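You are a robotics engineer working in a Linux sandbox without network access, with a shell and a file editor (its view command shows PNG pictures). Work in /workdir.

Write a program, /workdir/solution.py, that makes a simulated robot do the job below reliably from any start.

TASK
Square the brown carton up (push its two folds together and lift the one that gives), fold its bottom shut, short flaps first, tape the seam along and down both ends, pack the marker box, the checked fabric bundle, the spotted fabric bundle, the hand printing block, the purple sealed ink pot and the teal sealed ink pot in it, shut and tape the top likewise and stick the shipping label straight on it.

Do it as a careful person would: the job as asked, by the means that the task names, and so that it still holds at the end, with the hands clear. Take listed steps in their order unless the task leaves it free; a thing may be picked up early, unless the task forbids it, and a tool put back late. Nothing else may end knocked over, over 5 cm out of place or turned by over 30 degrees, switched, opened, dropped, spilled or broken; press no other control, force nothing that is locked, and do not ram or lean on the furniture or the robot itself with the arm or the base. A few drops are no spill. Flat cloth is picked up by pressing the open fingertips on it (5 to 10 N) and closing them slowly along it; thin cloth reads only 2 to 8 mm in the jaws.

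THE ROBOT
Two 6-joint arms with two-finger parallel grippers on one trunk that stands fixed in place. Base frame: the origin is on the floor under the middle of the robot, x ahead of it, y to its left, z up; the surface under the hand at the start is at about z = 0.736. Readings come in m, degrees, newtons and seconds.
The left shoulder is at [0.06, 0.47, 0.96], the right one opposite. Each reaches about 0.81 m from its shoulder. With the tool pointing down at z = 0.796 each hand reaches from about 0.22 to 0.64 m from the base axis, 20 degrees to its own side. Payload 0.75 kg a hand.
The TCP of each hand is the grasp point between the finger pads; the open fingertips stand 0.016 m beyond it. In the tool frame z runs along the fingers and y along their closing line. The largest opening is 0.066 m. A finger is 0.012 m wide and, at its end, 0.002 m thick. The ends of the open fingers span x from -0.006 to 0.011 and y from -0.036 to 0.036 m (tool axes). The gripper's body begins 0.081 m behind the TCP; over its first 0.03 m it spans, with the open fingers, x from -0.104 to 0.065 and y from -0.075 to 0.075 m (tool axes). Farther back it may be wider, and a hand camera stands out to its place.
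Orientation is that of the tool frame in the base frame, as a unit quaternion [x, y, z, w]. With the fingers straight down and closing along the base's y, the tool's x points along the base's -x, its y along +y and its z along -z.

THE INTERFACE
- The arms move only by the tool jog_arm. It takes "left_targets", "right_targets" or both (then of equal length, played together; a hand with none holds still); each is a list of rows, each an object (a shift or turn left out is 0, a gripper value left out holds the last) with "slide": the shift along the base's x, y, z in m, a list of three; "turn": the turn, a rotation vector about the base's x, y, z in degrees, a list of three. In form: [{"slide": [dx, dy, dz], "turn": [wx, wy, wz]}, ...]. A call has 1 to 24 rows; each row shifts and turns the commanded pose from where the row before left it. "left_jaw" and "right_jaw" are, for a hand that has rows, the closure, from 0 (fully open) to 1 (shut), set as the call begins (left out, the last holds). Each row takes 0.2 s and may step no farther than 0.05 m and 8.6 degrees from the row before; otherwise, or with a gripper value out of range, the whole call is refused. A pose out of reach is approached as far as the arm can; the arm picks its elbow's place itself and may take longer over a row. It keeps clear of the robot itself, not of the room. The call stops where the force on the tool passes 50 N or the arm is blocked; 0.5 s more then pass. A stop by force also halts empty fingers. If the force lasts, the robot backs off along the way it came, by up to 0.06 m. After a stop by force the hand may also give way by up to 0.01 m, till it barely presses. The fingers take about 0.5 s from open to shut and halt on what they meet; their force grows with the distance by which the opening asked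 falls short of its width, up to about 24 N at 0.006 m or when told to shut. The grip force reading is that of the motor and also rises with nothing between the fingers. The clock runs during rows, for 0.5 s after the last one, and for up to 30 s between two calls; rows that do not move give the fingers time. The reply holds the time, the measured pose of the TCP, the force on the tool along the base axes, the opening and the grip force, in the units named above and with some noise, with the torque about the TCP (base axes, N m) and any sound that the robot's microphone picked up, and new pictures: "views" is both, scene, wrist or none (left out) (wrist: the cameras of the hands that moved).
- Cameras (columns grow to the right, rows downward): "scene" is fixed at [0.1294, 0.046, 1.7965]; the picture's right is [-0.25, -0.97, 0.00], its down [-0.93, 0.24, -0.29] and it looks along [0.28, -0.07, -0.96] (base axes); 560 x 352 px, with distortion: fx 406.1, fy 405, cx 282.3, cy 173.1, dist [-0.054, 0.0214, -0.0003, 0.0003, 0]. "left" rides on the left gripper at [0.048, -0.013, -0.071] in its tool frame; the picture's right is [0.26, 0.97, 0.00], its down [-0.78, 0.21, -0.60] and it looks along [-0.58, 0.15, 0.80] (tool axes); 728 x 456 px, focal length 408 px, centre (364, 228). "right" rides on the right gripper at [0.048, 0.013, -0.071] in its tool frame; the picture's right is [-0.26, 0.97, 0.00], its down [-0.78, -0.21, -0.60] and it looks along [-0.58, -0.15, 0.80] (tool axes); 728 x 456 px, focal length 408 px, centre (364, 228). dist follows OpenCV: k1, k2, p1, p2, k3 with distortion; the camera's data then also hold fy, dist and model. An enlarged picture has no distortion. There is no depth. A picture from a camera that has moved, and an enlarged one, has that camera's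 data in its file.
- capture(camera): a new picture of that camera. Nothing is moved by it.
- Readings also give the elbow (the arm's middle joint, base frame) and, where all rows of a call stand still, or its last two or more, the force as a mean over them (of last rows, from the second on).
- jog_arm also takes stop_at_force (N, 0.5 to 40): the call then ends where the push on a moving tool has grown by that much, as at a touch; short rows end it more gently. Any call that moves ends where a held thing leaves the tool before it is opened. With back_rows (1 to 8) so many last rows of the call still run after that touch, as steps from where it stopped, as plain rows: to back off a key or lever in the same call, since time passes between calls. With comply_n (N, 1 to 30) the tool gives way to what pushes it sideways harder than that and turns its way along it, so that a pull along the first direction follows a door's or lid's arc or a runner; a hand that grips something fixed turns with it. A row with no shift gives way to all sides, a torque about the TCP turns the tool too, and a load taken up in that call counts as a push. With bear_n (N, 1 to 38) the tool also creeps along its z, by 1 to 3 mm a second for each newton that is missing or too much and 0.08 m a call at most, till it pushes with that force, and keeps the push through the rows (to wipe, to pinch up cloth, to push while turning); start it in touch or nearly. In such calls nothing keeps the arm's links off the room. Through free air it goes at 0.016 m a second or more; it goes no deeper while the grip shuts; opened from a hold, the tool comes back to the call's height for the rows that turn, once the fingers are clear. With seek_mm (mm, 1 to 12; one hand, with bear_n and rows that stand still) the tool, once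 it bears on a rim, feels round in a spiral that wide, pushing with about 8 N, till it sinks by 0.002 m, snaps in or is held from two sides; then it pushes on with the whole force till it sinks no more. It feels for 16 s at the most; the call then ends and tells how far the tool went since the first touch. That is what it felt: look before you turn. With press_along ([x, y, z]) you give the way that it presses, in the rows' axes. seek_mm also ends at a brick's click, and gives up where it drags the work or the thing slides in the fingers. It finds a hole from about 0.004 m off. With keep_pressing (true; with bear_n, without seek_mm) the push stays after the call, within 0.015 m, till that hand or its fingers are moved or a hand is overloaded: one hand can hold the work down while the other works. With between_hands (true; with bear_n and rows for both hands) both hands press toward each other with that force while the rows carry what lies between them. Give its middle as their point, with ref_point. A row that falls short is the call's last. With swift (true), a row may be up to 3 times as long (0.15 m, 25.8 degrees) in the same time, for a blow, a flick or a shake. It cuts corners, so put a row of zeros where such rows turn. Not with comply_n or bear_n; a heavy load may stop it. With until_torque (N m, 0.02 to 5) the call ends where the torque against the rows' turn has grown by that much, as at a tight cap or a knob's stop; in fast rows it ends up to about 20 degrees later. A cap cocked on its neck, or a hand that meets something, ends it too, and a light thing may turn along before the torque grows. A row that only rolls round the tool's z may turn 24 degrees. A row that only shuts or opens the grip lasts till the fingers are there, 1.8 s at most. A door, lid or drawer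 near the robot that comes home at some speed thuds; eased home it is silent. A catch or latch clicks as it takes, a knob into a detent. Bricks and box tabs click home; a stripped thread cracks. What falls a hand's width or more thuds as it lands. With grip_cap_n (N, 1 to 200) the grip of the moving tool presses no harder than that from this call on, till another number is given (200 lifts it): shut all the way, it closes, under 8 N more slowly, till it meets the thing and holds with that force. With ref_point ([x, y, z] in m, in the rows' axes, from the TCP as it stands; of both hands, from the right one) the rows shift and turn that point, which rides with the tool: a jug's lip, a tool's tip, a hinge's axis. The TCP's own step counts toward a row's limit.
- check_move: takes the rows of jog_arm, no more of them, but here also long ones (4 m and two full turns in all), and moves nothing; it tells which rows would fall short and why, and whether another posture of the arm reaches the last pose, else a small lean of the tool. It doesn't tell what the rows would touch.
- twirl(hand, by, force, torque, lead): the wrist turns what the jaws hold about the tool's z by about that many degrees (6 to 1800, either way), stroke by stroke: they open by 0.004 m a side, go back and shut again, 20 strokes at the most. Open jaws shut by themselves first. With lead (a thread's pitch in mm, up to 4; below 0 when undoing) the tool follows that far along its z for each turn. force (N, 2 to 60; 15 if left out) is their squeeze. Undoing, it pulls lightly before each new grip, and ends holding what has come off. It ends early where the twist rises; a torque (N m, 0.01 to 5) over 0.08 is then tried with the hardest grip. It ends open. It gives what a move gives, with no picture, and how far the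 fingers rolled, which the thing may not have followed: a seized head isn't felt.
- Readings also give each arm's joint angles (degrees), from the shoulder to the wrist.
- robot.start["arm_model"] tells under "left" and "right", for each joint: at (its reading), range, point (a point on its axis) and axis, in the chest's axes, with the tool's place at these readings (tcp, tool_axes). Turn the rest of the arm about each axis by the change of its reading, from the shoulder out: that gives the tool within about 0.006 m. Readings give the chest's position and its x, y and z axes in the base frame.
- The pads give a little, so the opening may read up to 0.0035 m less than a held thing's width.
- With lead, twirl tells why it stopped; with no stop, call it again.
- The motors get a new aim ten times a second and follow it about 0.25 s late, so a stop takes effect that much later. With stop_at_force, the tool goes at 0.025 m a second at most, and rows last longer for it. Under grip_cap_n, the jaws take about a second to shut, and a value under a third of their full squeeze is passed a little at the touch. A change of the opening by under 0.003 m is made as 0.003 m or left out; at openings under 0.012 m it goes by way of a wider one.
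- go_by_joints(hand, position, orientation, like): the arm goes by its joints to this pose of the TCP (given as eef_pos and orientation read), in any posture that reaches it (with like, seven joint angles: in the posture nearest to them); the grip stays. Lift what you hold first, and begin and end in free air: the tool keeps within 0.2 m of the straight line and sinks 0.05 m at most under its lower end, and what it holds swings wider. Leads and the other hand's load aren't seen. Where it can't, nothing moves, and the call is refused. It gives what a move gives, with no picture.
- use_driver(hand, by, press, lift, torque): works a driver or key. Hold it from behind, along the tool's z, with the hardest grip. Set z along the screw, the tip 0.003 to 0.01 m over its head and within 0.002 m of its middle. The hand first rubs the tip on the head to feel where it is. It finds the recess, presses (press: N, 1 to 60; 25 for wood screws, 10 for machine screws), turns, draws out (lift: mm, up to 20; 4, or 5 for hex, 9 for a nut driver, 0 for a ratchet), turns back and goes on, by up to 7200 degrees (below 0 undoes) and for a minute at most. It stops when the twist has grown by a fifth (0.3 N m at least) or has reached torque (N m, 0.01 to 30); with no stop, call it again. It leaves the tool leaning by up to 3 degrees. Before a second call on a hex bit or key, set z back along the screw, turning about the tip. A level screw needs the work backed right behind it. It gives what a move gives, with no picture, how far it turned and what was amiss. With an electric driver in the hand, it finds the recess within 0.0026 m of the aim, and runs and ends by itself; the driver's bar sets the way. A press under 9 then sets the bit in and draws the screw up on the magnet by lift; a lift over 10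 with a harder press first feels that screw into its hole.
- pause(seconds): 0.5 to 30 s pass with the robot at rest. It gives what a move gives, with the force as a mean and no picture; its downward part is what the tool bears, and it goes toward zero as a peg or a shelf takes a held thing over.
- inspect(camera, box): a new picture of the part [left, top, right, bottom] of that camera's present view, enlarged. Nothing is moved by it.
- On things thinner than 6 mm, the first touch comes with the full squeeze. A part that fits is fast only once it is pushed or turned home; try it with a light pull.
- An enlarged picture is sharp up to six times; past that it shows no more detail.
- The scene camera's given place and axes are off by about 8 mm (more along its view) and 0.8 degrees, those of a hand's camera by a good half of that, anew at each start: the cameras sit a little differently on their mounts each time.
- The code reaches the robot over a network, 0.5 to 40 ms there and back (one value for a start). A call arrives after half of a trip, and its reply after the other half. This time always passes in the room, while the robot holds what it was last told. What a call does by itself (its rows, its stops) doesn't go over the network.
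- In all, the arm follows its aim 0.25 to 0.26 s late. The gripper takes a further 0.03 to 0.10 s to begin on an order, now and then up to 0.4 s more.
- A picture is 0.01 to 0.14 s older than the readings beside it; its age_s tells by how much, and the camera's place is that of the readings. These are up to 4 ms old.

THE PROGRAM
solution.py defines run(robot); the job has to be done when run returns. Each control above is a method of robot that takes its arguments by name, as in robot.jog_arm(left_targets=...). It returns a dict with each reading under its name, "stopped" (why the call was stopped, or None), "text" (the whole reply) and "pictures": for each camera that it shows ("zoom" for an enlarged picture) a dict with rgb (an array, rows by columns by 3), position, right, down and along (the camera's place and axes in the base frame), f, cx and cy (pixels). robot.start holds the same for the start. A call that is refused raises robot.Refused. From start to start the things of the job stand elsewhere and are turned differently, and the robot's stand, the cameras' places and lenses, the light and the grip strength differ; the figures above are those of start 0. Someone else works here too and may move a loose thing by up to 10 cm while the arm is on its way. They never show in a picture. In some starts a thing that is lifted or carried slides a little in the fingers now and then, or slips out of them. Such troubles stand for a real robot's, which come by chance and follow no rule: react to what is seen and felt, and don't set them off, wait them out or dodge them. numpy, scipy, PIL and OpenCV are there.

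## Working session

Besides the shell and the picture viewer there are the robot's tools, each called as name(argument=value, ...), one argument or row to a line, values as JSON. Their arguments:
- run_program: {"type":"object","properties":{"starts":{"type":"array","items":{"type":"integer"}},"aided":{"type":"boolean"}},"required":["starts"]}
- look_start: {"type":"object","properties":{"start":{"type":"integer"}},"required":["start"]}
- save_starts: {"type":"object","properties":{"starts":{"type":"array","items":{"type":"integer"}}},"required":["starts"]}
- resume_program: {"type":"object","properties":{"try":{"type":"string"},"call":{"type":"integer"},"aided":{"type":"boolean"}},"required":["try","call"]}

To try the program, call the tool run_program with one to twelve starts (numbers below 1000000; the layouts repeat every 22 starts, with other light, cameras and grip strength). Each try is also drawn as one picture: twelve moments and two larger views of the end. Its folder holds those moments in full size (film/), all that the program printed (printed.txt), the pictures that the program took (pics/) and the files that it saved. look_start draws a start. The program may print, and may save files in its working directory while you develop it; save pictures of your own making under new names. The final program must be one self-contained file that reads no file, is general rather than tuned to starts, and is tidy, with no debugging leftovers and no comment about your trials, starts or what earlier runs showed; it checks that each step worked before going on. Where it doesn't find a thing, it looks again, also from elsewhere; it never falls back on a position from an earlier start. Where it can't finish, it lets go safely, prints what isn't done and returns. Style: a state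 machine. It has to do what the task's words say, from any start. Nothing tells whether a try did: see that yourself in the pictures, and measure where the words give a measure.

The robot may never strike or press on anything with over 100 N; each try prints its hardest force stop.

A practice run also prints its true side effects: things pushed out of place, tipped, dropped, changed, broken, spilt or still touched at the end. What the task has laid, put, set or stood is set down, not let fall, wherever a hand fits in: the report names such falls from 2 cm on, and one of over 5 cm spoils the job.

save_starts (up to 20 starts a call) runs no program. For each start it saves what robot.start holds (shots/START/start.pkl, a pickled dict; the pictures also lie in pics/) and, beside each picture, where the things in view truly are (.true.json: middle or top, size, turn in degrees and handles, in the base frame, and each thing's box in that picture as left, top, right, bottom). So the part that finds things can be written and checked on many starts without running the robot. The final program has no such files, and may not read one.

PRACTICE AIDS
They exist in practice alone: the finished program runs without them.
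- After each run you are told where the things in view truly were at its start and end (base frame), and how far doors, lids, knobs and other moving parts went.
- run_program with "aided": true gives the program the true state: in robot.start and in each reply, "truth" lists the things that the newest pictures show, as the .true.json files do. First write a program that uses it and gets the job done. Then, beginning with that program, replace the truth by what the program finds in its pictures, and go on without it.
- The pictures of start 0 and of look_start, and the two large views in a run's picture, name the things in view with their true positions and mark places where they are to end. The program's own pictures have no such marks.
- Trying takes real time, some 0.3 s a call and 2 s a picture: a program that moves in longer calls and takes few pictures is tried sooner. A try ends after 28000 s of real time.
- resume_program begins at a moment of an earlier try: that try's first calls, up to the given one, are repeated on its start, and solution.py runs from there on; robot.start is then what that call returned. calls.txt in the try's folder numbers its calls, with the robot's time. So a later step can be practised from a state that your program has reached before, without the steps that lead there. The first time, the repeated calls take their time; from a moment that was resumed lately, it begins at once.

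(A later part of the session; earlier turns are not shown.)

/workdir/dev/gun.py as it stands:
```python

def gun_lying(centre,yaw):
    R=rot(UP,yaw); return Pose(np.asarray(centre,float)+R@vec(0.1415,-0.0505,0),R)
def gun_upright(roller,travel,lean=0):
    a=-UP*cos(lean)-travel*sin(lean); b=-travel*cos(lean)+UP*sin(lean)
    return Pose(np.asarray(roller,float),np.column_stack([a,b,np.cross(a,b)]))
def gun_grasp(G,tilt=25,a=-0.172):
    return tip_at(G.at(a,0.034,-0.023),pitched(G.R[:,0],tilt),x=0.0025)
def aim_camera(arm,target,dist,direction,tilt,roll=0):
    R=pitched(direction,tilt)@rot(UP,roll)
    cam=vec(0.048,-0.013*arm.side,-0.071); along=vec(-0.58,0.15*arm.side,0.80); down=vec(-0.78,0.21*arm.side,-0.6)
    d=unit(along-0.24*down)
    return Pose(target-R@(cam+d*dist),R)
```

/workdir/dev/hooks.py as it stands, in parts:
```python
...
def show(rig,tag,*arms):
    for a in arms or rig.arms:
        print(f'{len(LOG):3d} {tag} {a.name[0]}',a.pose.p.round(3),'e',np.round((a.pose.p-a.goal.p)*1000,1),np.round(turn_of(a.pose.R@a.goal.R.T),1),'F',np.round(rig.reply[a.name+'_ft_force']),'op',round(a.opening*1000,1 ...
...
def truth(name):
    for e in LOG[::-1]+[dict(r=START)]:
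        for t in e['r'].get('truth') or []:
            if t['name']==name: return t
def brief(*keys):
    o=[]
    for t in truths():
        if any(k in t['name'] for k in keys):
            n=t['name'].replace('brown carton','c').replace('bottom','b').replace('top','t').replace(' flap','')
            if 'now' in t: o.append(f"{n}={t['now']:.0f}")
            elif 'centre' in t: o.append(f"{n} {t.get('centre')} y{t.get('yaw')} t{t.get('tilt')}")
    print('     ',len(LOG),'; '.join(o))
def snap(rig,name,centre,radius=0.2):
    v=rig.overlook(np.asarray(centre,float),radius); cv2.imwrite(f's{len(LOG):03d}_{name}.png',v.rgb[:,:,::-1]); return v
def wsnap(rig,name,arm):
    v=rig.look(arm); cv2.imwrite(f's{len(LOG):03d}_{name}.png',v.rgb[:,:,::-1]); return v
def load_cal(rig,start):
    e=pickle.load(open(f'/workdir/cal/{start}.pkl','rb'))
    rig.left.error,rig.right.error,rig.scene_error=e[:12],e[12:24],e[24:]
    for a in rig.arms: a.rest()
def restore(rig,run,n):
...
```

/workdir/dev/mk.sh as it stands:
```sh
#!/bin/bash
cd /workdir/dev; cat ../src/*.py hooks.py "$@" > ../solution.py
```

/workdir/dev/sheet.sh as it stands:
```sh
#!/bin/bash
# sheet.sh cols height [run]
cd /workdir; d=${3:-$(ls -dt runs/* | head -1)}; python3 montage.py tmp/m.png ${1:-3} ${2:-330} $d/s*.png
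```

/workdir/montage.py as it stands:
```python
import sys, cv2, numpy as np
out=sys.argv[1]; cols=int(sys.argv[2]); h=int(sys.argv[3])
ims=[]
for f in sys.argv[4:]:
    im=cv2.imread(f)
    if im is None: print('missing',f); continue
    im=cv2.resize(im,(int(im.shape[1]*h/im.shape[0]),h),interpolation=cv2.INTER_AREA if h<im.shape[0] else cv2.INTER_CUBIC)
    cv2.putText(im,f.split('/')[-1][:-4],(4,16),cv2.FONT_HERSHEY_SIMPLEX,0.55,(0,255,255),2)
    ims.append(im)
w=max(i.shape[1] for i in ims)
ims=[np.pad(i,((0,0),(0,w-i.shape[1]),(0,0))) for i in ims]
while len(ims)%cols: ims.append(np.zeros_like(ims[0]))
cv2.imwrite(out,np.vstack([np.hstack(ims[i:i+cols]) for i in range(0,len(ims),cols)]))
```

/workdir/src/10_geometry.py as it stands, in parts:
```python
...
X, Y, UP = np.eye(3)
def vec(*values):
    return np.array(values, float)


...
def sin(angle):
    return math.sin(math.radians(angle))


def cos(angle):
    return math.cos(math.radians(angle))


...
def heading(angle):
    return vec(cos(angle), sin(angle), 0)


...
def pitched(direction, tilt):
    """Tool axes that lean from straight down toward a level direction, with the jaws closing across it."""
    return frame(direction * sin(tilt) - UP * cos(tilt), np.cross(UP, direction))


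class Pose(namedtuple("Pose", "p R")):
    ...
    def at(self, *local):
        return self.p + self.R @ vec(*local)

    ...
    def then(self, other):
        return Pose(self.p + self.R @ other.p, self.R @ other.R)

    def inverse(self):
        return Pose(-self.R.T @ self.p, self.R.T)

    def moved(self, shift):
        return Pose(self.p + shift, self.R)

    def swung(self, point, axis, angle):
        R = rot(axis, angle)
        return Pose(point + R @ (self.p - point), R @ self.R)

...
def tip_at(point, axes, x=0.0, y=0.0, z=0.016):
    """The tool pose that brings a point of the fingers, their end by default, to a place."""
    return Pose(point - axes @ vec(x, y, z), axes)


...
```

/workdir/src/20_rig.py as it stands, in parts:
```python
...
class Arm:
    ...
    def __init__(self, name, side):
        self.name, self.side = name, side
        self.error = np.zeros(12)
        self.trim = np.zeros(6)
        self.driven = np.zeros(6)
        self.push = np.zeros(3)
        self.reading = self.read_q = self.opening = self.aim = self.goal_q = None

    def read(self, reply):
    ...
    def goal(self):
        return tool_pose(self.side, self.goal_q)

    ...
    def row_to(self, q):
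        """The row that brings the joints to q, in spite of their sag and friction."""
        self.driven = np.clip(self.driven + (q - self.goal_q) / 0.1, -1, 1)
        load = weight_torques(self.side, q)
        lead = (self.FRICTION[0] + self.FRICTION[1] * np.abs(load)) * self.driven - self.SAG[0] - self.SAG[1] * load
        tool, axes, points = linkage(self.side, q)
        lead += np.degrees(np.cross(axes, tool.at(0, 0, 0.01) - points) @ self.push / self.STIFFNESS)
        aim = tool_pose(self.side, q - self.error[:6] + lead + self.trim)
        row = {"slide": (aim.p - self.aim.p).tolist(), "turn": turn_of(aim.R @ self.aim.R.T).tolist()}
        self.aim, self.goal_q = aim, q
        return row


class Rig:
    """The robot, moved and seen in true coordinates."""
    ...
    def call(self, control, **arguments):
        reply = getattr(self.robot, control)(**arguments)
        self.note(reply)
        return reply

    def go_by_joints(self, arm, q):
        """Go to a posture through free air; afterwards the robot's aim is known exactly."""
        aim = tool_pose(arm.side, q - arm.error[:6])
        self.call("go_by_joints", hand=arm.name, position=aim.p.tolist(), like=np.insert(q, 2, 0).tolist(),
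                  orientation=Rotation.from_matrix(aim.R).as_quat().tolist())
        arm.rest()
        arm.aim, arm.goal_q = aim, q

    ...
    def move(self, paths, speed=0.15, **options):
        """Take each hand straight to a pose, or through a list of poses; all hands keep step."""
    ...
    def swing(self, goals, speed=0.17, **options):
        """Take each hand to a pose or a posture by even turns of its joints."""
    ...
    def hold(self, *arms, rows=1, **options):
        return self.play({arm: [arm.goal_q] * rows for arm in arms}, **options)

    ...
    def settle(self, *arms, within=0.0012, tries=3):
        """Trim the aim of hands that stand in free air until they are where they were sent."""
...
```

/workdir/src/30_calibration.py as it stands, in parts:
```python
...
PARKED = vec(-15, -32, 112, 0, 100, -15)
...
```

resume_program(
  try="014_start0",
  call=25,
  aided=true,
)

```text
start 0: the program ran to its end; ended at 54 s after 23 calls; force stops 0; side effects: kit gun is still touched; picture: runs/015_start0/film.png
truly, at the start (base frame, m): brown carton middle [0.433, 0.046, 0.738], turned -90.0 degrees; marker box middle [0.609, 0.271, 0.746], turned -94.0 degrees; brown carton inside top [0.388, 0.047, 0.824], turned -90.0 degrees; checked fabric bundle middle [0.354, 0.337, 0.752], turned -85.0 degrees; spotted fabric bundle middle [0.499, 0.336, 0.752], turned -85.0 degrees; hand printing block middle [0.509, 0.236, 0.757], turned -82.0 degrees; sealed ink pot middle [0.329, 0.237, 0.756], turned -70.0 degrees; sealed ink pot middle [0.419, 0.237, 0.756], turned -70.0 degrees; shipping label middle [0.425, -0.494, 0.811], turned -90.0 degrees; brown carton back bottom flap middle [0.338, -0.123, 0.747], turned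 to 0.0 degrees (shut 90.0, open 0.0); brown carton front bottom flap middle [0.339, 0.047, 0.738], turned to 0.0 degrees (shut 90.0, open 0.0); brown carton left bottom flap middle [0.343, 0.082, 0.744], turned to 0.0 degrees (shut 90.0, open 0.0); brown carton back wall middle [0.432, -0.123, 0.747], turned to 178.0 degrees (shut 90.0, open 0.0); tissue paper pack middle [0.555, 0.531, 0.751], turned -88.0 degrees; brown carton left wall middle [0.433, 0.082, 0.744], turned to 2.0 degrees (shut 90.0, open 0.0); brown carton back top flap middle [0.526, -0.124, 0.747], turned to 0.0 degrees (shut 90.0, open 0.0)
truly, at the end (base frame, m): brown carton middle [0.433, 0.046, 0.738], turned -90.0 degrees; marker box middle [0.609, 0.271, 0.746], turned -94.0 degrees; brown carton inside top [0.388, 0.047, 0.824], turned -90.0 degrees; checked fabric bundle middle [0.354, 0.337, 0.752], turned -85.0 degrees; spotted fabric bundle middle [0.499, 0.336, 0.752], turned -85.0 degrees; hand printing block middle [0.509, 0.236, 0.757], turned -82.0 degrees; sealed ink pot middle [0.329, 0.237, 0.756], turned -70.0 degrees; sealed ink pot middle [0.419, 0.237, 0.756], turned -70.0 degrees; shipping label middle [0.425, -0.494, 0.811], turned -90.0 degrees; red tape gun middle [0.434, -0.091, 0.982], turned -165.0 degrees; brown carton left wall middle [0.433, 0.082, 0.744], turned to 2.0 degrees (shut 90.0, open 0.0); brown carton left top flap middle [0.523, 0.081, 0.744], turned to 0.0 degrees (shut 90.0, open 0.0); brown carton front top flap middle [0.527, 0.046, 0.738], turned to -0.0 degrees (shut 90.0, open 0.0); brown carton left bottom flap middle [0.343, 0.082, 0.744], turned to 0.0 degrees (shut 90.0, open 0.0); brown carton front bottom flap middle [0.339, 0.047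, 0.738], turned to -0.0 degrees (shut 90.0, open 0.0); brown carton back wall middle [0.432, -0.123, 0.747], turned to 178.0 degrees (shut 90.0, open 0.0)
truly, parts that move: brown carton back bottom flap turns from 90 (shut) to 0 (open) degrees: 0 at the start, 0 to 0 on the way, 0 at the end; brown carton front bottom flap turns from 90 (shut) to 0 (open) degrees: 0 at the start, 0 to 0 on the way, -0 at the end; brown carton left bottom flap turns from 90 (shut) to 0 (open) degrees: 0 at the start, 0 to 0 on the way, 0 at the end; brown carton back wall turns from 90 (shut) to 0 (open) degrees: 178 at the start, 178 to 178 on the way, 178 at the end; brown carton left wall turns from 90 (shut) to 0 (open) degrees: 2 at the start, 2 to 2 on the way, 2 at the end; brown carton back top flap turns from 90 (shut) to 0 (open) degrees: 0 at the start, 0 to 0 on the way, 0 at the end; brown carton front top flap turns from 90 (shut) to 0 (open) degrees: 0 at the start, 0 to 0 on the way, -0 at the end; brown carton left top flap turns from 90 (shut) to 0 (open) degrees: 0 at the start, 0 to 0 on the way, 0 at the end
[0.4475 0.0718 0.8576] (array([  32.1712,   38.2361,   83.9362,   55.1216,   52.9593, -100.8783]), 31.763866691228067)
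      33 red tape gun [0.435, -0.249, 0.919] y-57.0 t90
 34 touch r [ 0.437 -0.235  0.94 ] e [-0.2 -0.6  0.2] [ 0.1  0.2 -0.2] F [1. 1. 1.] op 21.9
 35 press r [ 0.435 -0.236  0.933] e [-2.1 -2.2 -6.7] [ 0.2  1.4 -0.7] F [2. 1. 3.] op 21.9
      36 red tape gun [0.431, -0.252, 0.898] y178.0 t89
 37 drag r [ 0.436 -0.198  0.934] e [-1.  -3.9 -5.4] [ 0.8  1.4 -1.1] F [-3. -8.  6.] op 21.9
      38 red tape gun [0.432, -0.213, 0.899] y150.0 t89; c left wall=2
 39 drag r [ 0.437 -0.118  0.937] e [ 0.3 -4.3 -3. ] [ 1.4  1.2 -1.2] F [-4. -9.  7.] op 21.9
      41 red tape gun [0.433, -0.133, 0.901] y128.0 t89
 42 lift r [ 0.436 -0.114  0.955] e [-0.4 -0.3 -4.3] [-0.4  0.6 -0. ] F [  1.   1. -13.] op 21.9
      43 red tape gun [0.433, -0.131, 0.92] y-132.0 t90
 44 lift r [ 0.437 -0.114  0.994] e [ 0.   0.2 -4.7] [-0.5  0.8 -0.3] F [  2.   3. -13.] op 21.9
      45 red tape gun [0.434, -0.13, 0.959] y-136.0 t89
 46 lift r [ 0.437 -0.075  1.017] e [ 0.  -0.5 -2.2] [-0.1  0.6 -0.3] F [ -6. -12.  -4.] op 21.9
      48 red tape gun [0.434, -0.091, 0.982] y-165.0 t90
```

```bash
cd /workdir; dev/sheet.sh 3 380; ls -dt runs/* | head -1; tail -3 $(ls -dt runs/* | head -1)/calls.txt
```

```text
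runs/015_start0
46 53.9 s jog_arm
47 53.9 s capture
48 54.0 s inspect
```

View /workdir/tmp/m.png

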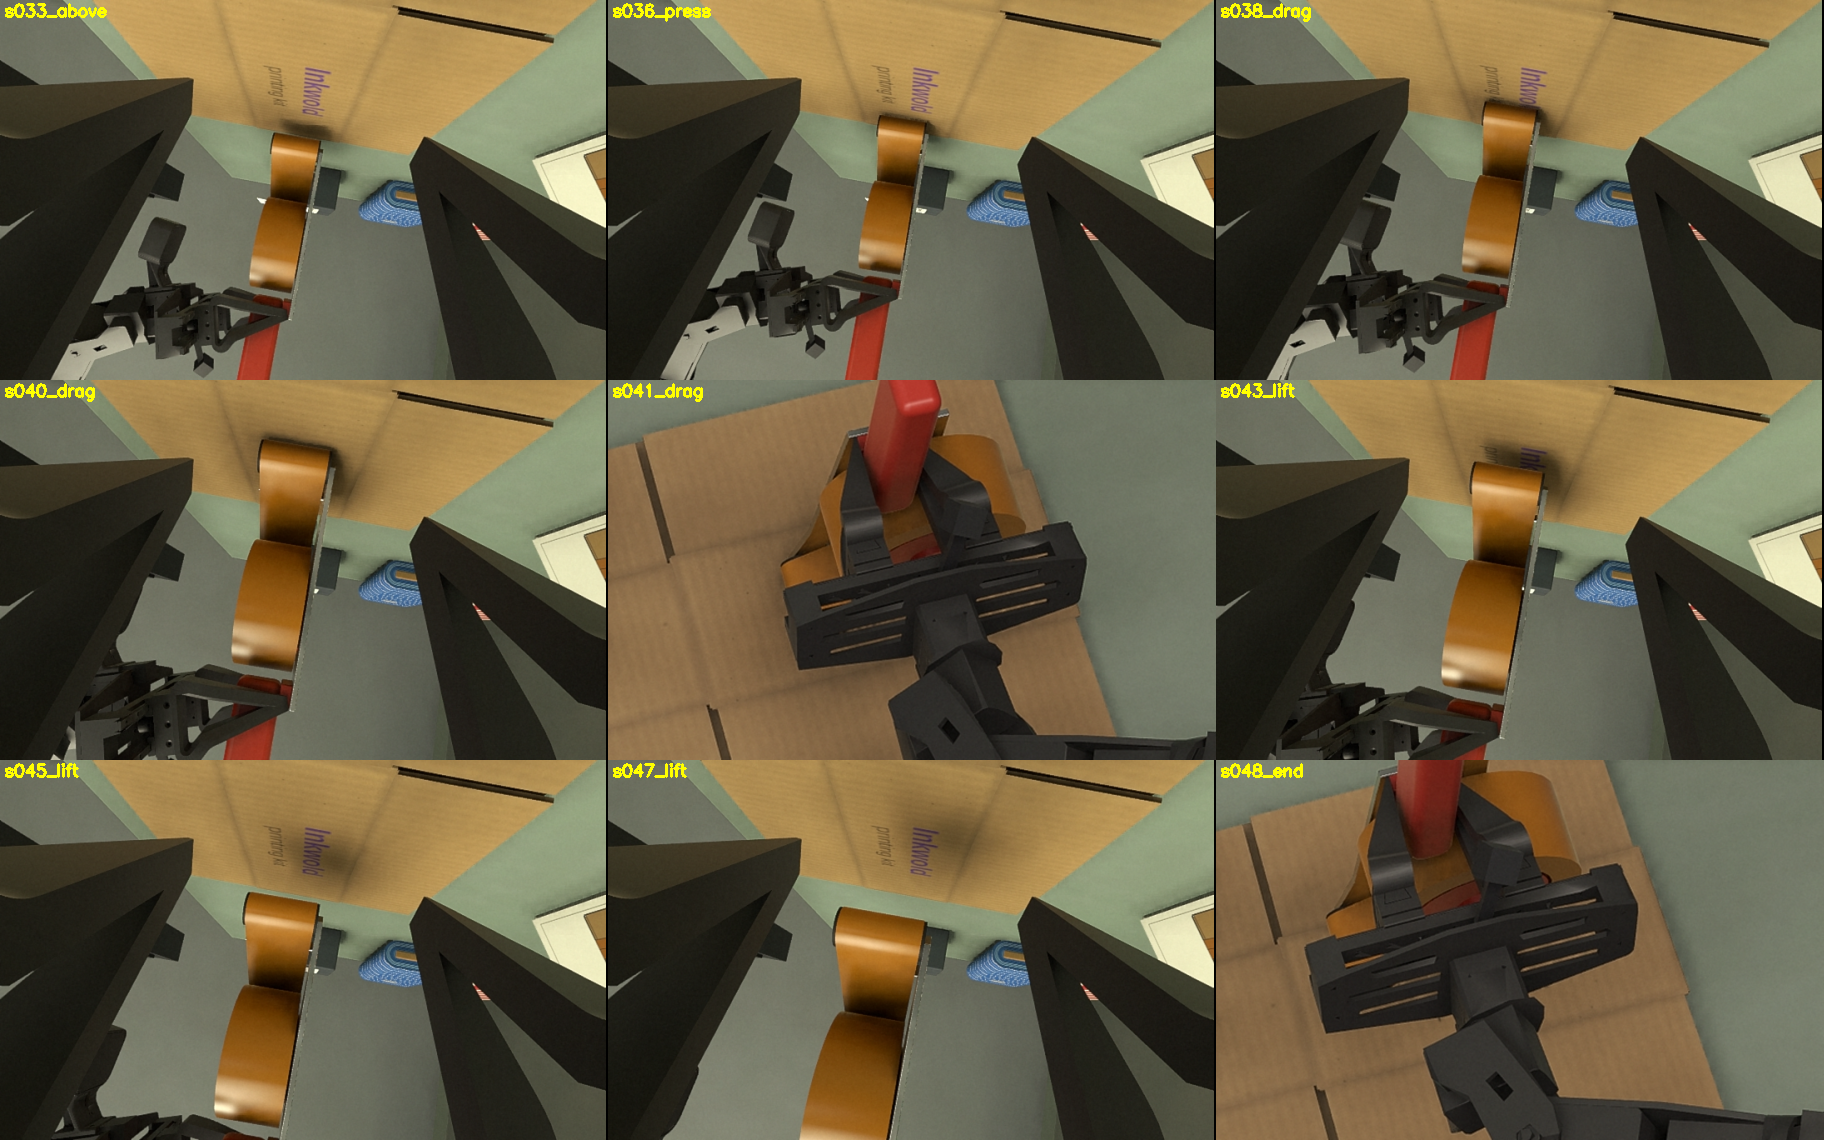

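```bash
cd /workdir; cat > dev/g3.py <<'E'

def main(robot):
    rig=Rig(robot); restore(rig,15,33); L,R=rig.arms
    G=gun_lying((0.459,-0.341,0.765),4)
    T=gun_grasp(G,12,-0.178); H=T.inverse().then(G.swung(T.p,G.R[:,1],4))
    def tool(y,z,lean=0): return gun_upright(vec(0.43,y,z),Y,lean).then(H.inverse())
    for lean,f in ((0,12),(25,12)):
        rig.move({R:tool(-0.2,0.775,lean)},speed=0.08)
        rig.move({R:tool(-0.2,0.756,lean)},speed=0.02); show(rig,'touch',R)
        R.push=-UP*f; rig.hold(R,rows=3); show(rig,'press',R); wsnap(rig,'press',L); brief('gun')
        rig.move({R:tool(-0.12,0.756,lean)},speed=0.04); show(rig,'drag',R); wsnap(rig,'drag',L); brief('gun')
        R.push=np.zeros(3)
        rig.move({R:tool(-0.12,0.80,lean)},speed=0.04); show(rig,'lift',R); wsnap(rig,'lift',L); brief('gun')
E
dev/mk.sh gun.py g3.py
```

```text
(no output)
```

resume_program(
  try="015_start0",
  call=33,
  aided=true,
)

```text
start 0: the program crashed; ended at 60 s after 17 calls; force stops 0; side effects: kit gun is still touched; picture: runs/016_start0/film.png
truly, at the start (base frame, m): brown carton middle [0.433, 0.046, 0.738], turned -90.0 degrees; marker box middle [0.609, 0.271, 0.746], turned -94.0 degrees; brown carton inside top [0.388, 0.047, 0.824], turned -90.0 degrees; checked fabric bundle middle [0.354, 0.337, 0.752], turned -85.0 degrees; spotted fabric bundle middle [0.499, 0.336, 0.752], turned -85.0 degrees; hand printing block middle [0.509, 0.236, 0.757], turned -82.0 degrees; sealed ink pot middle [0.329, 0.237, 0.756], turned -70.0 degrees; sealed ink pot middle [0.419, 0.237, 0.756], turned -70.0 degrees; shipping label middle [0.425, -0.494, 0.811], turned -90.0 degrees; brown carton back bottom flap middle [0.338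, -0.123, 0.747], turned to 0.0 degrees (shut 90.0, open 0.0); brown carton front bottom flap middle [0.339, 0.047, 0.738], turned to 0.0 degrees (shut 90.0, open 0.0); brown carton left bottom flap middle [0.343, 0.082, 0.744], turned to 0.0 degrees (shut 90.0, open 0.0); brown carton back wall middle [0.432, -0.123, 0.747], turned to 178.0 degrees (shut 90.0, open 0.0); tissue paper pack middle [0.555, 0.531, 0.751], turned -88.0 degrees; brown carton left wall middle [0.433, 0.082, 0.744], turned to 2.0 degrees (shut 90.0, open 0.0); brown carton back top flap middle [0.526, -0.124, 0.747], turned to 0.0 degrees (shut 90.0, open 0.0)
truly, at the end (base frame, m): marker box middle [0.609, 0.271, 0.746], turned -94.0 degrees; brown carton inside top [0.388, 0.044, 0.828], turned -90.0 degrees; checked fabric bundle middle [0.354, 0.337, 0.752], turned -85.0 degrees; spotted fabric bundle middle [0.499, 0.336, 0.752], turned -85.0 degrees; hand printing block middle [0.509, 0.236, 0.757], turned -82.0 degrees; sealed ink pot middle [0.329, 0.237, 0.756], turned -70.0 degrees; sealed ink pot middle [0.419, 0.237, 0.756], turned -70.0 degrees; shipping label middle [0.425, -0.494, 0.811], turned -90.0 degrees; red tape gun middle [0.43, -0.119, 0.898], turned -98.0 degrees; brown carton left wall middle [0.433, 0.081, 0.75], turned to 2.0 degrees (shut 90.0, open 0.0); brown carton left top flap middle [0.523, 0.081, 0.75], turned to 0.0 degrees (shut 90.0, open 0.0); brown carton front top flap middle [0.527, 0.046, 0.742], turned to -0.0 degrees (shut 90.0, open 0.0); brown carton left bottom flap middle [0.343, 0.082, 0.75], turned to 0.0 degrees (shut 90.0, open 0.0); brown carton front bottom flap middle [0.339, 0.047, 0.742], turned to -0.0 degrees (shut 90.0,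 open 0.0); brown carton back wall middle [0.432, -0.124, 0.746], turned to 178.0 degrees (shut 90.0, open 0.0); brown carton back top flap middle [0.526, -0.124, 0.746], turned to 0.0 degrees (shut 90.0, open 0.0)
truly, parts that move: brown carton back bottom flap turns from 90 (shut) to 0 (open) degrees: 0 at the start, 0 to 0 on the way, 0 at the end; brown carton front bottom flap turns from 90 (shut) to 0 (open) degrees: 0 at the start, 0 to 0 on the way, -0 at the end; brown carton left bottom flap turns from 90 (shut) to 0 (open) degrees: 0 at the start, 0 to 0 on the way, 0 at the end; brown carton back wall turns from 90 (shut) to 0 (open) degrees: 178 at the start, 178 to 178 on the way, 178 at the end; brown carton left wall turns from 90 (shut) to 0 (open) degrees: 2 at the start, 2 to 2 on the way, 2 at the end; brown carton back top flap turns from 90 (shut) to 0 (open) degrees: 0 at the start, 0 to 0 on the way, 0 at the end; brown carton left top flap turns from 90 (shut) to 0 (open) degrees: 0 at the start, 0 to 0 on the way, 0 at the end; brown carton front top flap turns from 90 (shut) to 0 (open) degrees: 0 at the start, 0 to 0 on the way, -0 at the end
 37 touch r [ 0.436 -0.233  0.935] e [-0.6  1.   0.4] [0.2 0.2 0.1] F [2. 2. 2.] op 21.9
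 38 press r [ 0.437 -0.241  0.932] e [ 0.6 -6.9 -3.2] [ 2.1  1.4 -2.1] F [ 1. -2. 15.] op 21.9
      39 red tape gun [0.433, -0.255, 0.896] y114.0 t89
 40 drag r [ 0.436 -0.162  0.923] e [ -1.   -7.7 -11.8] [ 4.9  2.8 -3.4] F [-1. -6. 10.] op 23.5
      41 red tape gun [0.427, -0.169, 0.889] y117.0 t82
 42 lift r [ 0.436 -0.154  0.974] e [-1.2 -0.3 -5. ] [-0.3  0.6 -0.2] F [  1.   2. -12.] op 21.9
      43 red tape gun [0.435, -0.171, 0.938] y-13.0 t93
 45 touch r [ 0.436 -0.154  0.932] e [-0.9  1.  -0.6] [ 0.3  0.2 -0.2] F [1. 1. 2.] op 21.9
 46 press r [ 0.433 -0.158  0.922] e [ -4.2  -3.  -10.1] [-2.6  2.5  0.1] F [ 3.  2. 13.] op 22.8
      47 red tape gun [0.43, -0.19, 0.903] y-90.0 t89
 48 drag r [ 0.434 -0.085  0.911] e [ -3.2 -10.  -21.6] [-4.6  4.7 -0.6] F [ -3. -10.   8.] op 24.5
      49 red tape gun [0.43, -0.119, 0.898] y-98.0 t82
Traceback (most recent call last):
  File "solution.py", line 613, in run
    try: main(robot)
         ~~~~^^^^^^^
  File "solution.py", line 640, in main
    rig.move({R:tool(-0.12,0.80,lean)},speed=0.04); show(rig,'lift',R); wsnap(rig,'lift',L); brief('gun')
    ~~~~~~~~^^^^^^^^^^^^^^^^^^^^^^^^^^^^^^^^^^^^^^
  File "solution.py", line 353, in move
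    return self.play({arm: track[1:] for arm, track in tracks.items()}, **options)
           ~~~~~~~~~^^^^^^^^^^^^^^^^^^^^^^^^^^^^^^^^^^^^^^^^^^^^^^^^^^^^^^^^^^^^^^
  File "solution.py", line 329, in play
    stopped = self.call("jog_arm", **rows, **options)["stopped"]
              ~~~~~~~~~^^^^^^^^^^^^^^^^^^^^^^^^^^^^^^
  File "solution.py", line 560, in _logged
    r=_call(self,control,**kw)
  File "solution.py", line 310, in call
    reply = getattr(self.robot, control)(**arguments)
Refused: row 1 steps farther than a row can; nothing moved
```

```bash
cd /workdir; dev/sheet.sh 3 330
```

```text
(no output)
```

View /workdir/tmp/m.png

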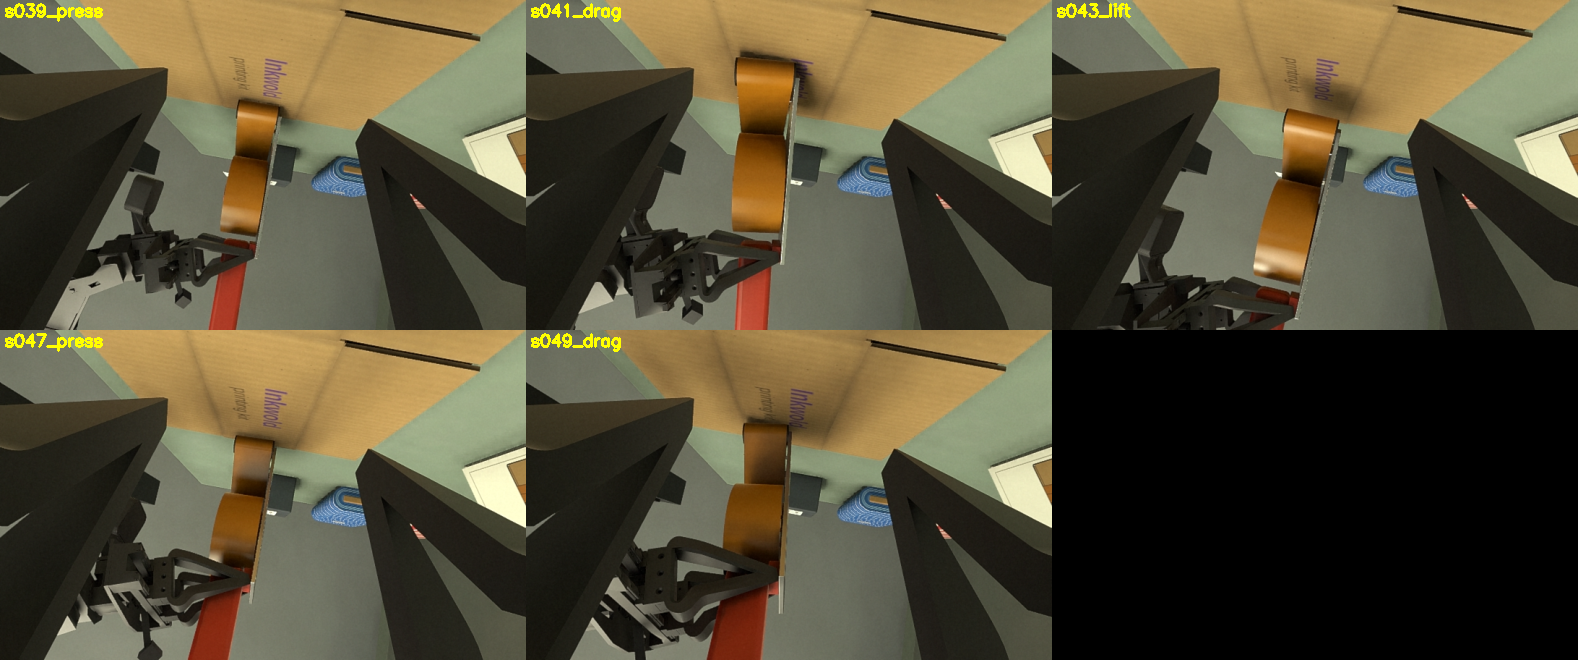

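```bash
cd /workdir; python3 - <<'E'
s=open('src/20_rig.py').read()
s=s.replace('''        self.push = np.zeros(3)
''','''        self.push, self.push_point = np.zeros(3), vec(0, 0, 0.01)
''')
s=s.replace("tool.at(0, 0, 0.01) - points","tool.at(*self.push_point) - points")
open('src/20_rig.py','w').write(s)
E
cat > dev/g3.py <<'E'

def main(robot):
    rig=Rig(robot); restore(rig,15,33); L,R=rig.arms
    G=gun_lying((0.459,-0.341,0.765),4)
    T=gun_grasp(G,12,-0.178); H=T.inverse().then(G.swung(T.p,G.R[:,1],4)); R.push_point=H.p
    def tool(y,z,lean=0,x=0.43): return gun_upright(vec(x,y,z),Y,lean).then(H.inverse())
    def press(f):
        for k in np.linspace(-R.push[2],f,3)[1:]: R.push=-UP*k; rig.hold(R)
    for lean,f,y0,y1,x in ((0,6,-0.1,-0.18,0.43),(40,6,-0.2,-0.14,0.43),(-15,6,-0.16,-0.10,0.43),(15,6,-0.16,-0.10,0.52)):
        rig.move({R:tool(y0,0.775,lean,x)},speed=0.08)
        rig.move({R:tool(y0,0.756,lean,x)},speed=0.02)
        press(f); show(rig,'press',R); rig.call('pause',seconds=2)
        rig.move({R:tool(y1,0.756,lean,x)},speed=0.04); show(rig,'drag',R); wsnap(rig,'drag',L); brief('gun')
        press(0)
        rig.move({R:tool(y1,0.80,lean,x)},speed=0.04); wsnap(rig,'lift',L); brief('gun')
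E
dev/mk.sh gun.py g3.py
```

```text
(no output)
```

resume_program(
  try="015_start0",
  call=33,
  aided=true,
)

```text
start 0: the program ran to its end; ended at 98 s after 46 calls; force stops 0; side effects: kit gun is still touched; picture: runs/017_start0/film.png
truly, at the start (base frame, m): brown carton middle [0.433, 0.046, 0.738], turned -90.0 degrees; marker box middle [0.609, 0.271, 0.746], turned -94.0 degrees; brown carton inside top [0.388, 0.047, 0.824], turned -90.0 degrees; checked fabric bundle middle [0.354, 0.337, 0.752], turned -85.0 degrees; spotted fabric bundle middle [0.499, 0.336, 0.752], turned -85.0 degrees; hand printing block middle [0.509, 0.236, 0.757], turned -82.0 degrees; sealed ink pot middle [0.329, 0.237, 0.756], turned -70.0 degrees; sealed ink pot middle [0.419, 0.237, 0.756], turned -70.0 degrees; shipping label middle [0.425, -0.494, 0.811], turned -90.0 degrees; brown carton back bottom flap middle [0.338, -0.123, 0.747], turned to 0.0 degrees (shut 90.0, open 0.0); brown carton front bottom flap middle [0.339, 0.047, 0.738], turned to 0.0 degrees (shut 90.0, open 0.0); brown carton left bottom flap middle [0.343, 0.082, 0.744], turned to 0.0 degrees (shut 90.0, open 0.0); brown carton back wall middle [0.432, -0.123, 0.747], turned to 178.0 degrees (shut 90.0, open 0.0); tissue paper pack middle [0.555, 0.531, 0.751], turned -88.0 degrees; brown carton left wall middle [0.433, 0.082, 0.744], turned to 2.0 degrees (shut 90.0, open 0.0); brown carton back top flap middle [0.526, -0.124, 0.747], turned to 0.0 degrees (shut 90.0, open 0.0)
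truly, at the end (base frame, m): marker box middle [0.609, 0.271, 0.746], turned -94.0 degrees; brown carton inside top [0.388, 0.047, 0.824], turned -90.0 degrees; checked fabric bundle middle [0.354, 0.337, 0.752], turned -85.0 degrees; spotted fabric bundle middle [0.499, 0.336, 0.752], turned -85.0 degrees; hand printing block middle [0.509, 0.236, 0.757], turned -82.0 degrees; sealed ink pot middle [0.329, 0.237, 0.756], turned -70.0 degrees; sealed ink pot middle [0.419, 0.237, 0.756], turned -70.0 degrees; shipping label middle [0.425, -0.494, 0.811], turned -90.0 degrees; red tape gun middle [0.523, -0.11, 0.945], turned -93.0 degrees; brown carton left wall middle [0.433, 0.082, 0.744], turned to 2.0 degrees (shut 90.0, open 0.0); brown carton left top flap middle [0.523, 0.081, 0.744], turned to 0.0 degrees (shut 90.0, open 0.0); brown carton front top flap middle [0.527, 0.046, 0.738], turned to 0.0 degrees (shut 90.0, open 0.0); brown carton left bottom flap middle [0.343, 0.082, 0.744], turned to 0.0 degrees (shut 90.0, open 0.0); brown carton front bottom flap middle [0.339, 0.047, 0.738], turned to -0.0 degrees (shut 90.0, open 0.0); brown carton back wall middle [0.432, -0.123, 0.747], turned to 178.0 degrees (shut 90.0, open 0.0); brown carton back top flap middle [0.526, -0.124, 0.747], turned to 0.4 degrees (shut 90.0, open 0.0)
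truly, parts that move: brown carton back bottom flap turns from 90 (shut) to 0 (open) degrees: 0 at the start, 0 to 0 on the way, 0 at the end; brown carton front bottom flap turns from 90 (shut) to 0 (open) degrees: 0 at the start, 0 to 0 on the way, -0 at the end; brown carton left bottom flap turns from 90 (shut) to 0 (open) degrees: 0 at the start, 0 to 0 on the way, 0 at the end; brown carton back wall turns from 90 (shut) to 0 (open) degrees: 178 at the start, 178 to 178 on the way, 178 at the end; brown carton left wall turns from 90 (shut) to 0 (open) degrees: 2 at the start, 2 to 2 on the way, 2 at the end; brown carton back top flap turns from 90 (shut) to 0 (open) degrees: 0 at the start, 0 to 0.4 on the way, 0.4 at the end; brown carton left top flap turns from 90 (shut) to 0 (open) degrees: 0 at the start, 0 to 0 on the way, 0 at the end; brown carton front top flap turns from 90 (shut) to 0 (open) degrees: 0 at the start, 0 to 0 on the way, 0 at the end
 39 press r [ 0.436 -0.134  0.936] e [-0.9 -0.2  1.2] [ 0.9  0.1 -0.5] F [ 0. -2. 10.] op 21.9
 41 drag r [ 0.434 -0.211  0.933] e [-3.   3.3 -1.5] [ 1.6  1.1 -0.5] F [ 4.  8. -1.] op 21.9
      42 red tape gun [0.431, -0.226, 0.898] y114.0 t89
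      46 red tape gun [0.433, -0.23, 0.94] y-159.0 t90
 50 press r [ 0.434 -0.112  0.91 ] e [-2.7 -0.5 -4.4] [-0.9  1.4 -0.4] F [-2. -5.  8.] op 21.9
 52 drag r [ 0.436 -0.057  0.907] e [-1.  -6.  -7.5] [-1.2  2.6 -1.2] F [ -5. -12.   6.] op 22.3
      53 red tape gun [0.432, -0.093, 0.895] y-93.0 t87
      57 red tape gun [0.433, -0.086, 0.937] y-89.0 t91
 61 press r [ 0.437 -0.242  0.919] e [ 0.3 -2.5 -1. ] [ 0.8  0.5 -0.7] F [-0. -0.  7.] op 21.9
 63 drag r [ 0.438 -0.182  0.918] e [ 1.1 -3.  -1.6] [ 1.9  0.9 -1. ] F [-4. -8.  8.] op 21.9
      64 red tape gun [0.435, -0.186, 0.879] y89.0 t90
      68 red tape gun [0.433, -0.184, 0.92] y88.0 t91
 72 press r [ 0.526 -0.146  0.938] e [-0.5  0.3  0.4] [ 0.3  0.2 -0.4] F [0. 1. 8.] op 21.9
 74 drag r [ 0.529 -0.091  0.938] e [ 2.5 -4.7  0.5] [-1.1  0.7 -0.9] F [ -5. -11.   9.] op 21.9
      75 red tape gun [0.525, -0.116, 0.91] y-93.0 t89
      79 red tape gun [0.523, -0.11, 0.945] y-93.0 t89
```

```bash
cd /workdir; dev/sheet.sh 4 280
```

```text
(no output)
```

View /workdir/tmp/m.png

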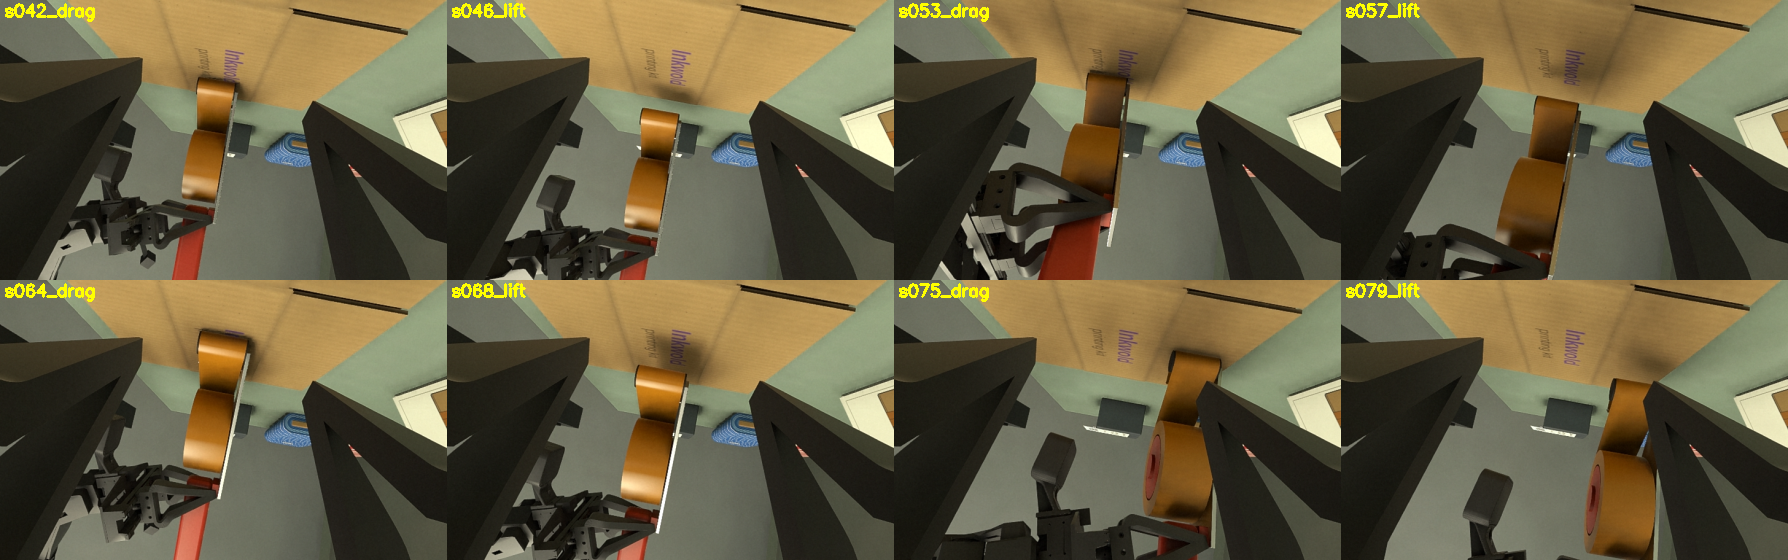

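```bash
cd /workdir; cat > dev/s1.py <<'E'

def main(robot):
    rig=Rig(robot); load_cal(rig,0); L,R=rig.arms
    for a in rig.arms: rig.go_by_joints(a,PARKED)
    c=truth('brown carton'); C=np.array(c['centre']); C[2]=c['foot_top_z'][0]
    v=heading(c['yaw']+90-0.4); u=np.cross(UP,v)
    C=C-v*0.01
    def poses(th,gapL,gapR):
        shift=0.085*(1-cos(min(th,70)))/(1-cos(70))
        FL=C+u*(0.12-shift); FR=FL-u*(0.24+0.17*cos(th))+UP*(0.17*sin(th)+0.004)
        tl=np.interp(th,[2,30,80],[10,10,40]); tr=np.interp(th,[2,10,70,130],[12,12,-10,-12])
        a=tip_at(FL+u*gapL,pitched(-u,tl),x=-0.005); a=a.moved(UP*(C[2]+0.003-a.at(0.0095,0,0.016)[2]))
        return a,tip_at(FR-u*gapR-UP*0.004,pitched(u,tr),x=-0.005)
    def stat():
        brief('left wall','right wall'); print('        ',truth('brown carton')['centre'],truth('brown carton')['yaw'],truth('brown carton')['tilt'])
    a,b=poses(2,0.008,0.008)
    rig.swing({L:a.moved(UP*0.12),R:b.moved(UP*0.12)},jaws={L:1,R:1})
    rig.move({L:a.moved(UP*0.01),R:b.moved(UP*0.01)},speed=0.1); rig.settle(L,R)
    rig.move({L:a,R:b},speed=0.03)
    a,b=poses(2,0,0); rig.move({L:a,R:b},speed=0.02); 
    for f in (4,8,10):
        L.push=-u*f; R.push=u*f
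        rig.hold(L,R,rows=1)
    last=2
    for th in (10,20,30,45,60,75):
        P=[poses(t,0,0) for t in np.linspace(last,th,5)[1:]]; last=th
        f=np.interp(th,[10,45,75],[10,6,3]); 
        L.push=-u*f; R.push=u*f-UP*np.interp(th,[10,45,75],[0,2.5,4])
        if rig.move({L:[p[0] for p in P],R:[p[1] for p in P]},speed=0.05,views='scene'): break
        show(rig,f'th{th}',R); stat()
    snap(rig,f'th{th}',C-u*0.08+UP*0.1)
    L.push=np.zeros(3); R.push=u*2-UP*5
    rig.move({L:L.goal.moved(u*0.02+UP*0.01)},speed=0.05); rig.move({L:L.goal.moved(u*0.12+UP*0.15)},views='scene'); stat()
    for th in (90,105,120,105,90,75):
        P=[poses(t,0,0) for t in np.linspace(last,th,5)[1:]]; 
        if th<last: R.push=-UP*2
        last=th
        if rig.move({R:[p[1] for p in P]},speed=0.05,views='scene'): break
        show(rig,f'th{th}',R); stat()
        if th==120: snap(rig,f'th{th}',C-u*0.08+UP*0.1)
    R.push=np.zeros(3)
    rig.move({R:R.goal.moved(-u*0.05+UP*0.05)},speed=0.05,views='scene'); stat()
    rig.call('pause',seconds=10); snap(rig,'free',C-u*0.08+UP*0.1); stat()
E
dev/mk.sh s1.py
```

```text
(no output)
```

run_program(
  starts=[0],
  aided=true,
)

```text
start 0: the program ran to its end; ended at 51 s after 29 calls; force stops 0; side effects: none; picture: runs/018_start0/film.png
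truly, at the start (base frame, m): brown carton middle [0.433, 0.046, 0.738], turned -90.0 degrees; marker box middle [0.609, 0.271, 0.746], turned -94.0 degrees; brown carton inside top [0.388, 0.047, 0.824], turned -90.0 degrees; checked fabric bundle middle [0.354, 0.337, 0.752], turned -85.0 degrees; spotted fabric bundle middle [0.499, 0.336, 0.752], turned -85.0 degrees; hand printing block middle [0.509, 0.236, 0.757], turned -82.0 degrees; sealed ink pot middle [0.329, 0.237, 0.756], turned -70.0 degrees; sealed ink pot middle [0.419, 0.237, 0.756], turned -70.0 degrees; shipping label middle [0.425, -0.494, 0.811], turned -90.0 degrees; brown carton back bottom flap middle [0.338, -0.123, 0.747], turned to 0.0 degrees (shut 90.0, open 0.0); brown carton front bottom flap middle [0.339, 0.047, 0.738], turned to 0.0 degrees (shut 90.0, open 0.0); brown carton left bottom flap middle [0.343, 0.082, 0.744], turned to 0.0 degrees (shut 90.0, open 0.0); brown carton back wall middle [0.432, -0.123, 0.747], turned to 178.0 degrees (shut 90.0, open 0.0); tissue paper pack middle [0.555, 0.531, 0.751], turned -88.0 degrees; brown carton left wall middle [0.433, 0.082, 0.744], turned to 2.0 degrees (shut 90.0, open 0.0); brown carton back top flap middle [0.526, -0.124, 0.747], turned to 0.0 degrees (shut 90.0, open 0.0)
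truly, at the end (base frame, m): brown carton middle [0.432, 0.05, 0.738], turned -92.0 degrees; marker box middle [0.609, 0.271, 0.746], turned -94.0 degrees; brown carton inside top [0.387, 0.051, 0.824], turned -92.0 degrees; checked fabric bundle middle [0.354, 0.337, 0.752], turned -85.0 degrees; spotted fabric bundle middle [0.499, 0.336, 0.752], turned -85.0 degrees; hand printing block middle [0.509, 0.236, 0.757], turned -82.0 degrees; sealed ink pot middle [0.329, 0.237, 0.756], turned -70.0 degrees; sealed ink pot middle [0.419, 0.237, 0.756], turned -70.0 degrees; shipping label middle [0.425, -0.494, 0.811], turned -90.0 degrees; brown carton left wall middle [0.433, 0.092, 0.772], turned to 21.3 degrees (shut 90.0, open 0.0); brown carton back wall middle [0.427, -0.108, 0.803], turned to 158.7 degrees (shut 90.0, open 0.0); brown carton left bottom flap middle [0.343, 0.094, 0.772], turned to 0.0 degrees (shut 90.0, open 0.0); brown carton right wall middle [0.426, -0.15, 0.769], turned to 21.3 degrees (shut 90.0, open 0.0); red tape gun middle [0.459, -0.341, 0.765], turned 4.0 degrees; brown carton left top flap middle [0.523, 0.089, 0.772], turned to 0.0 degrees (shut 90.0, open 0.0); brown carton back top flap middle [0.521, -0.111, 0.803], turned to 0.0 degrees (shut 90.0, open 0.0)
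truly, parts that move: brown carton back bottom flap turns from 90 (shut) to 0 (open) degrees: 0 at the start, 0 to 0 on the way, 0 at the end; brown carton front bottom flap turns from 90 (shut) to 0 (open) degrees: 0 at the start, 0 to 0.5 on the way, 0.5 at the end; brown carton left bottom flap turns from 90 (shut) to 0 (open) degrees: 0 at the start, 0 to 0 on the way, 0 at the end; brown carton back wall turns from 90 (shut) to 0 (open) degrees: 178 at the start, 102.7 to 178 on the way, 158.7 at the end; brown carton left wall turns from 90 (shut) to 0 (open) degrees: 2 at the start, 2 to 77.3 on the way, 21.3 at the end; brown carton back top flap turns from 90 (shut) to 0 (open) degrees: 0 at the start, 0 to 0 on the way, 0 at the end; brown carton front top flap turns from 90 (shut) to 0 (open) degrees: 0 at the start, 0 to 0 on the way, 0 at the end; brown carton left top flap turns from 90 (shut) to 0 (open) degrees: 0 at the start, 0 to 0 on the way, 0 at the end
 11 th10 r [ 0.422 -0.249  0.778] e [ 0.9  2.7 -2.3] [ 0.9  0.2 -1.6] F [  5. -15.  -7.] op 0.0
      11 c left wall=2
         [0.433, 0.047, 0.744] -90.0 3
 12 th20 r [ 0.42  -0.248  0.806] e [-1.1  0.9 -3.4] [ 1.2  0.5 -1.5] F [  0. -16.  -6.] op 0.0
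      12 c left wall=2
         [0.434, 0.046, 0.752] -91.0 7
 13 th30 r [ 0.422 -0.246  0.833] e [ 0.5 -1.7 -3.1] [ 1.1  0.3 -2. ] F [ -0. -16.  -4.] op 0.0
      13 c left wall=2
         [0.437, 0.043, 0.76] -91.0 11
 14 th45 r [ 0.429 -0.252  0.871] e [  7.7 -14.8  -1.5] [ 0.4  0.5 -2.7] F [  0. -18.  -1.] op 0.0
      14 c left wall=2
         [0.441, 0.029, 0.771] -90.0 16
 15 th60 r [ 0.436 -0.254  0.897] e [ 15.1 -27.5  -3. ] [-0.2  0.3 -3.6] F [ -9. -26.   6.] op 0.0
      15 c left wall=2
         [0.45, 0.02, 0.78] -91.0 20
 16 th75 r [ 0.42  -0.2    0.916] e [-0.9  5.1 -1. ] [ 0.9  0.1 -0.2] F [ -7. -11.   5.] op 0.0
      16 c left wall=77
         [0.435, -0.034, 0.74] -91.0 1
      19 c left wall=75
         [0.432, -0.03, 0.738] -90.0 0
 20 th90 r [ 0.414 -0.151  0.914] e [-7.9 10.  -8.5] [0.5 0.9 0.8] F [-11. -10.  -2.] op 0.0
      20 c left wall=21
         [0.432, 0.05, 0.738] -92.0 0
 21 th105 r [ 0.413 -0.106  0.908] e [-9.2 10.3 -9. ] [0.6 1.  0.7] F [-12. -13.  -3.] op 0.0
      21 c left wall=21
         [0.432, 0.05, 0.738] -92.0 0
 22 th120 r [ 0.413 -0.067  0.891] e [-9.3  8.7 -9.1] [0.7 1.  0.9] F [-14. -16.  -2.] op 0.0
      22 c left wall=21
         [0.432, 0.05, 0.738] -92.0 0
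 24 th105 r [ 0.421 -0.115  0.911] e [-1.2  1.4 -5.7] [-0.1  0.3  0.1] F [15. 15. -0.] op 0.0
      24 c left wall=21
         [0.432, 0.05, 0.738] -92.0 0
 25 th90 r [ 0.422 -0.159  0.918] e [-0.   1.9 -4.9] [-0.2  0.3  0.2] F [12. 13.  0.] op 0.0
      25 c left wall=21
         [0.432, 0.05, 0.738] -92.0 0
 26 th75 r [ 0.421 -0.204  0.912] e [-0.6  1.4 -5.2] [-0.1  0.4  0.4] F [11. 11. -1.] op 0.0
      26 c left wall=21
         [0.432, 0.05, 0.738] -92.0 0
      27 c left wall=21
         [0.432, 0.05, 0.738] -92.0 0
      29 c left wall=21
         [0.432, 0.05, 0.738] -92.0 0
```

```bash
cd /workdir; dev/sheet.sh 3 330; head -20 $(ls -dt runs/* | head -1)/printed.txt
```

```text
 11 th10 r [ 0.422 -0.249  0.778] e [ 0.9  2.7 -2.3] [ 0.9  0.2 -1.6] F [  5. -15.  -7.] op 0.0
      11 c left wall=2
         [0.433, 0.047, 0.744] -90.0 3
 12 th20 r [ 0.42  -0.248  0.806] e [-1.1  0.9 -3.4] [ 1.2  0.5 -1.5] F [  0. -16.  -6.] op 0.0
      12 c left wall=2
         [0.434, 0.046, 0.752] -91.0 7
 13 th30 r [ 0.422 -0.246  0.833] e [ 0.5 -1.7 -3.1] [ 1.1  0.3 -2. ] F [ -0. -16.  -4.] op 0.0
      13 c left wall=2
         [0.437, 0.043, 0.76] -91.0 11
 14 th45 r [ 0.429 -0.252  0.871] e [  7.7 -14.8  -1.5] [ 0.4  0.5 -2.7] F [  0. -18.  -1.] op 0.0
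      14 c left wall=2
         [0.441, 0.029, 0.771] -90.0 16
 15 th60 r [ 0.436 -0.254  0.897] e [ 15.1 -27.5  -3. ] [-0.2  0.3 -3.6] F [ -9. -26.   6.] op 0.0
      15 c left wall=2
         [0.45, 0.02, 0.78] -91.0 20
 16 th75 r [ 0.42  -0.2    0.916] e [-0.9  5.1 -1. ] [ 0.9  0.1 -0.2] F [ -7. -11.   5.] op 0.0
      16 c left wall=77
         [0.435, -0.034, 0.74] -91.0 1
      19 c left wall=75
         [0.432, -0.03, 0.738] -90.0 0
```

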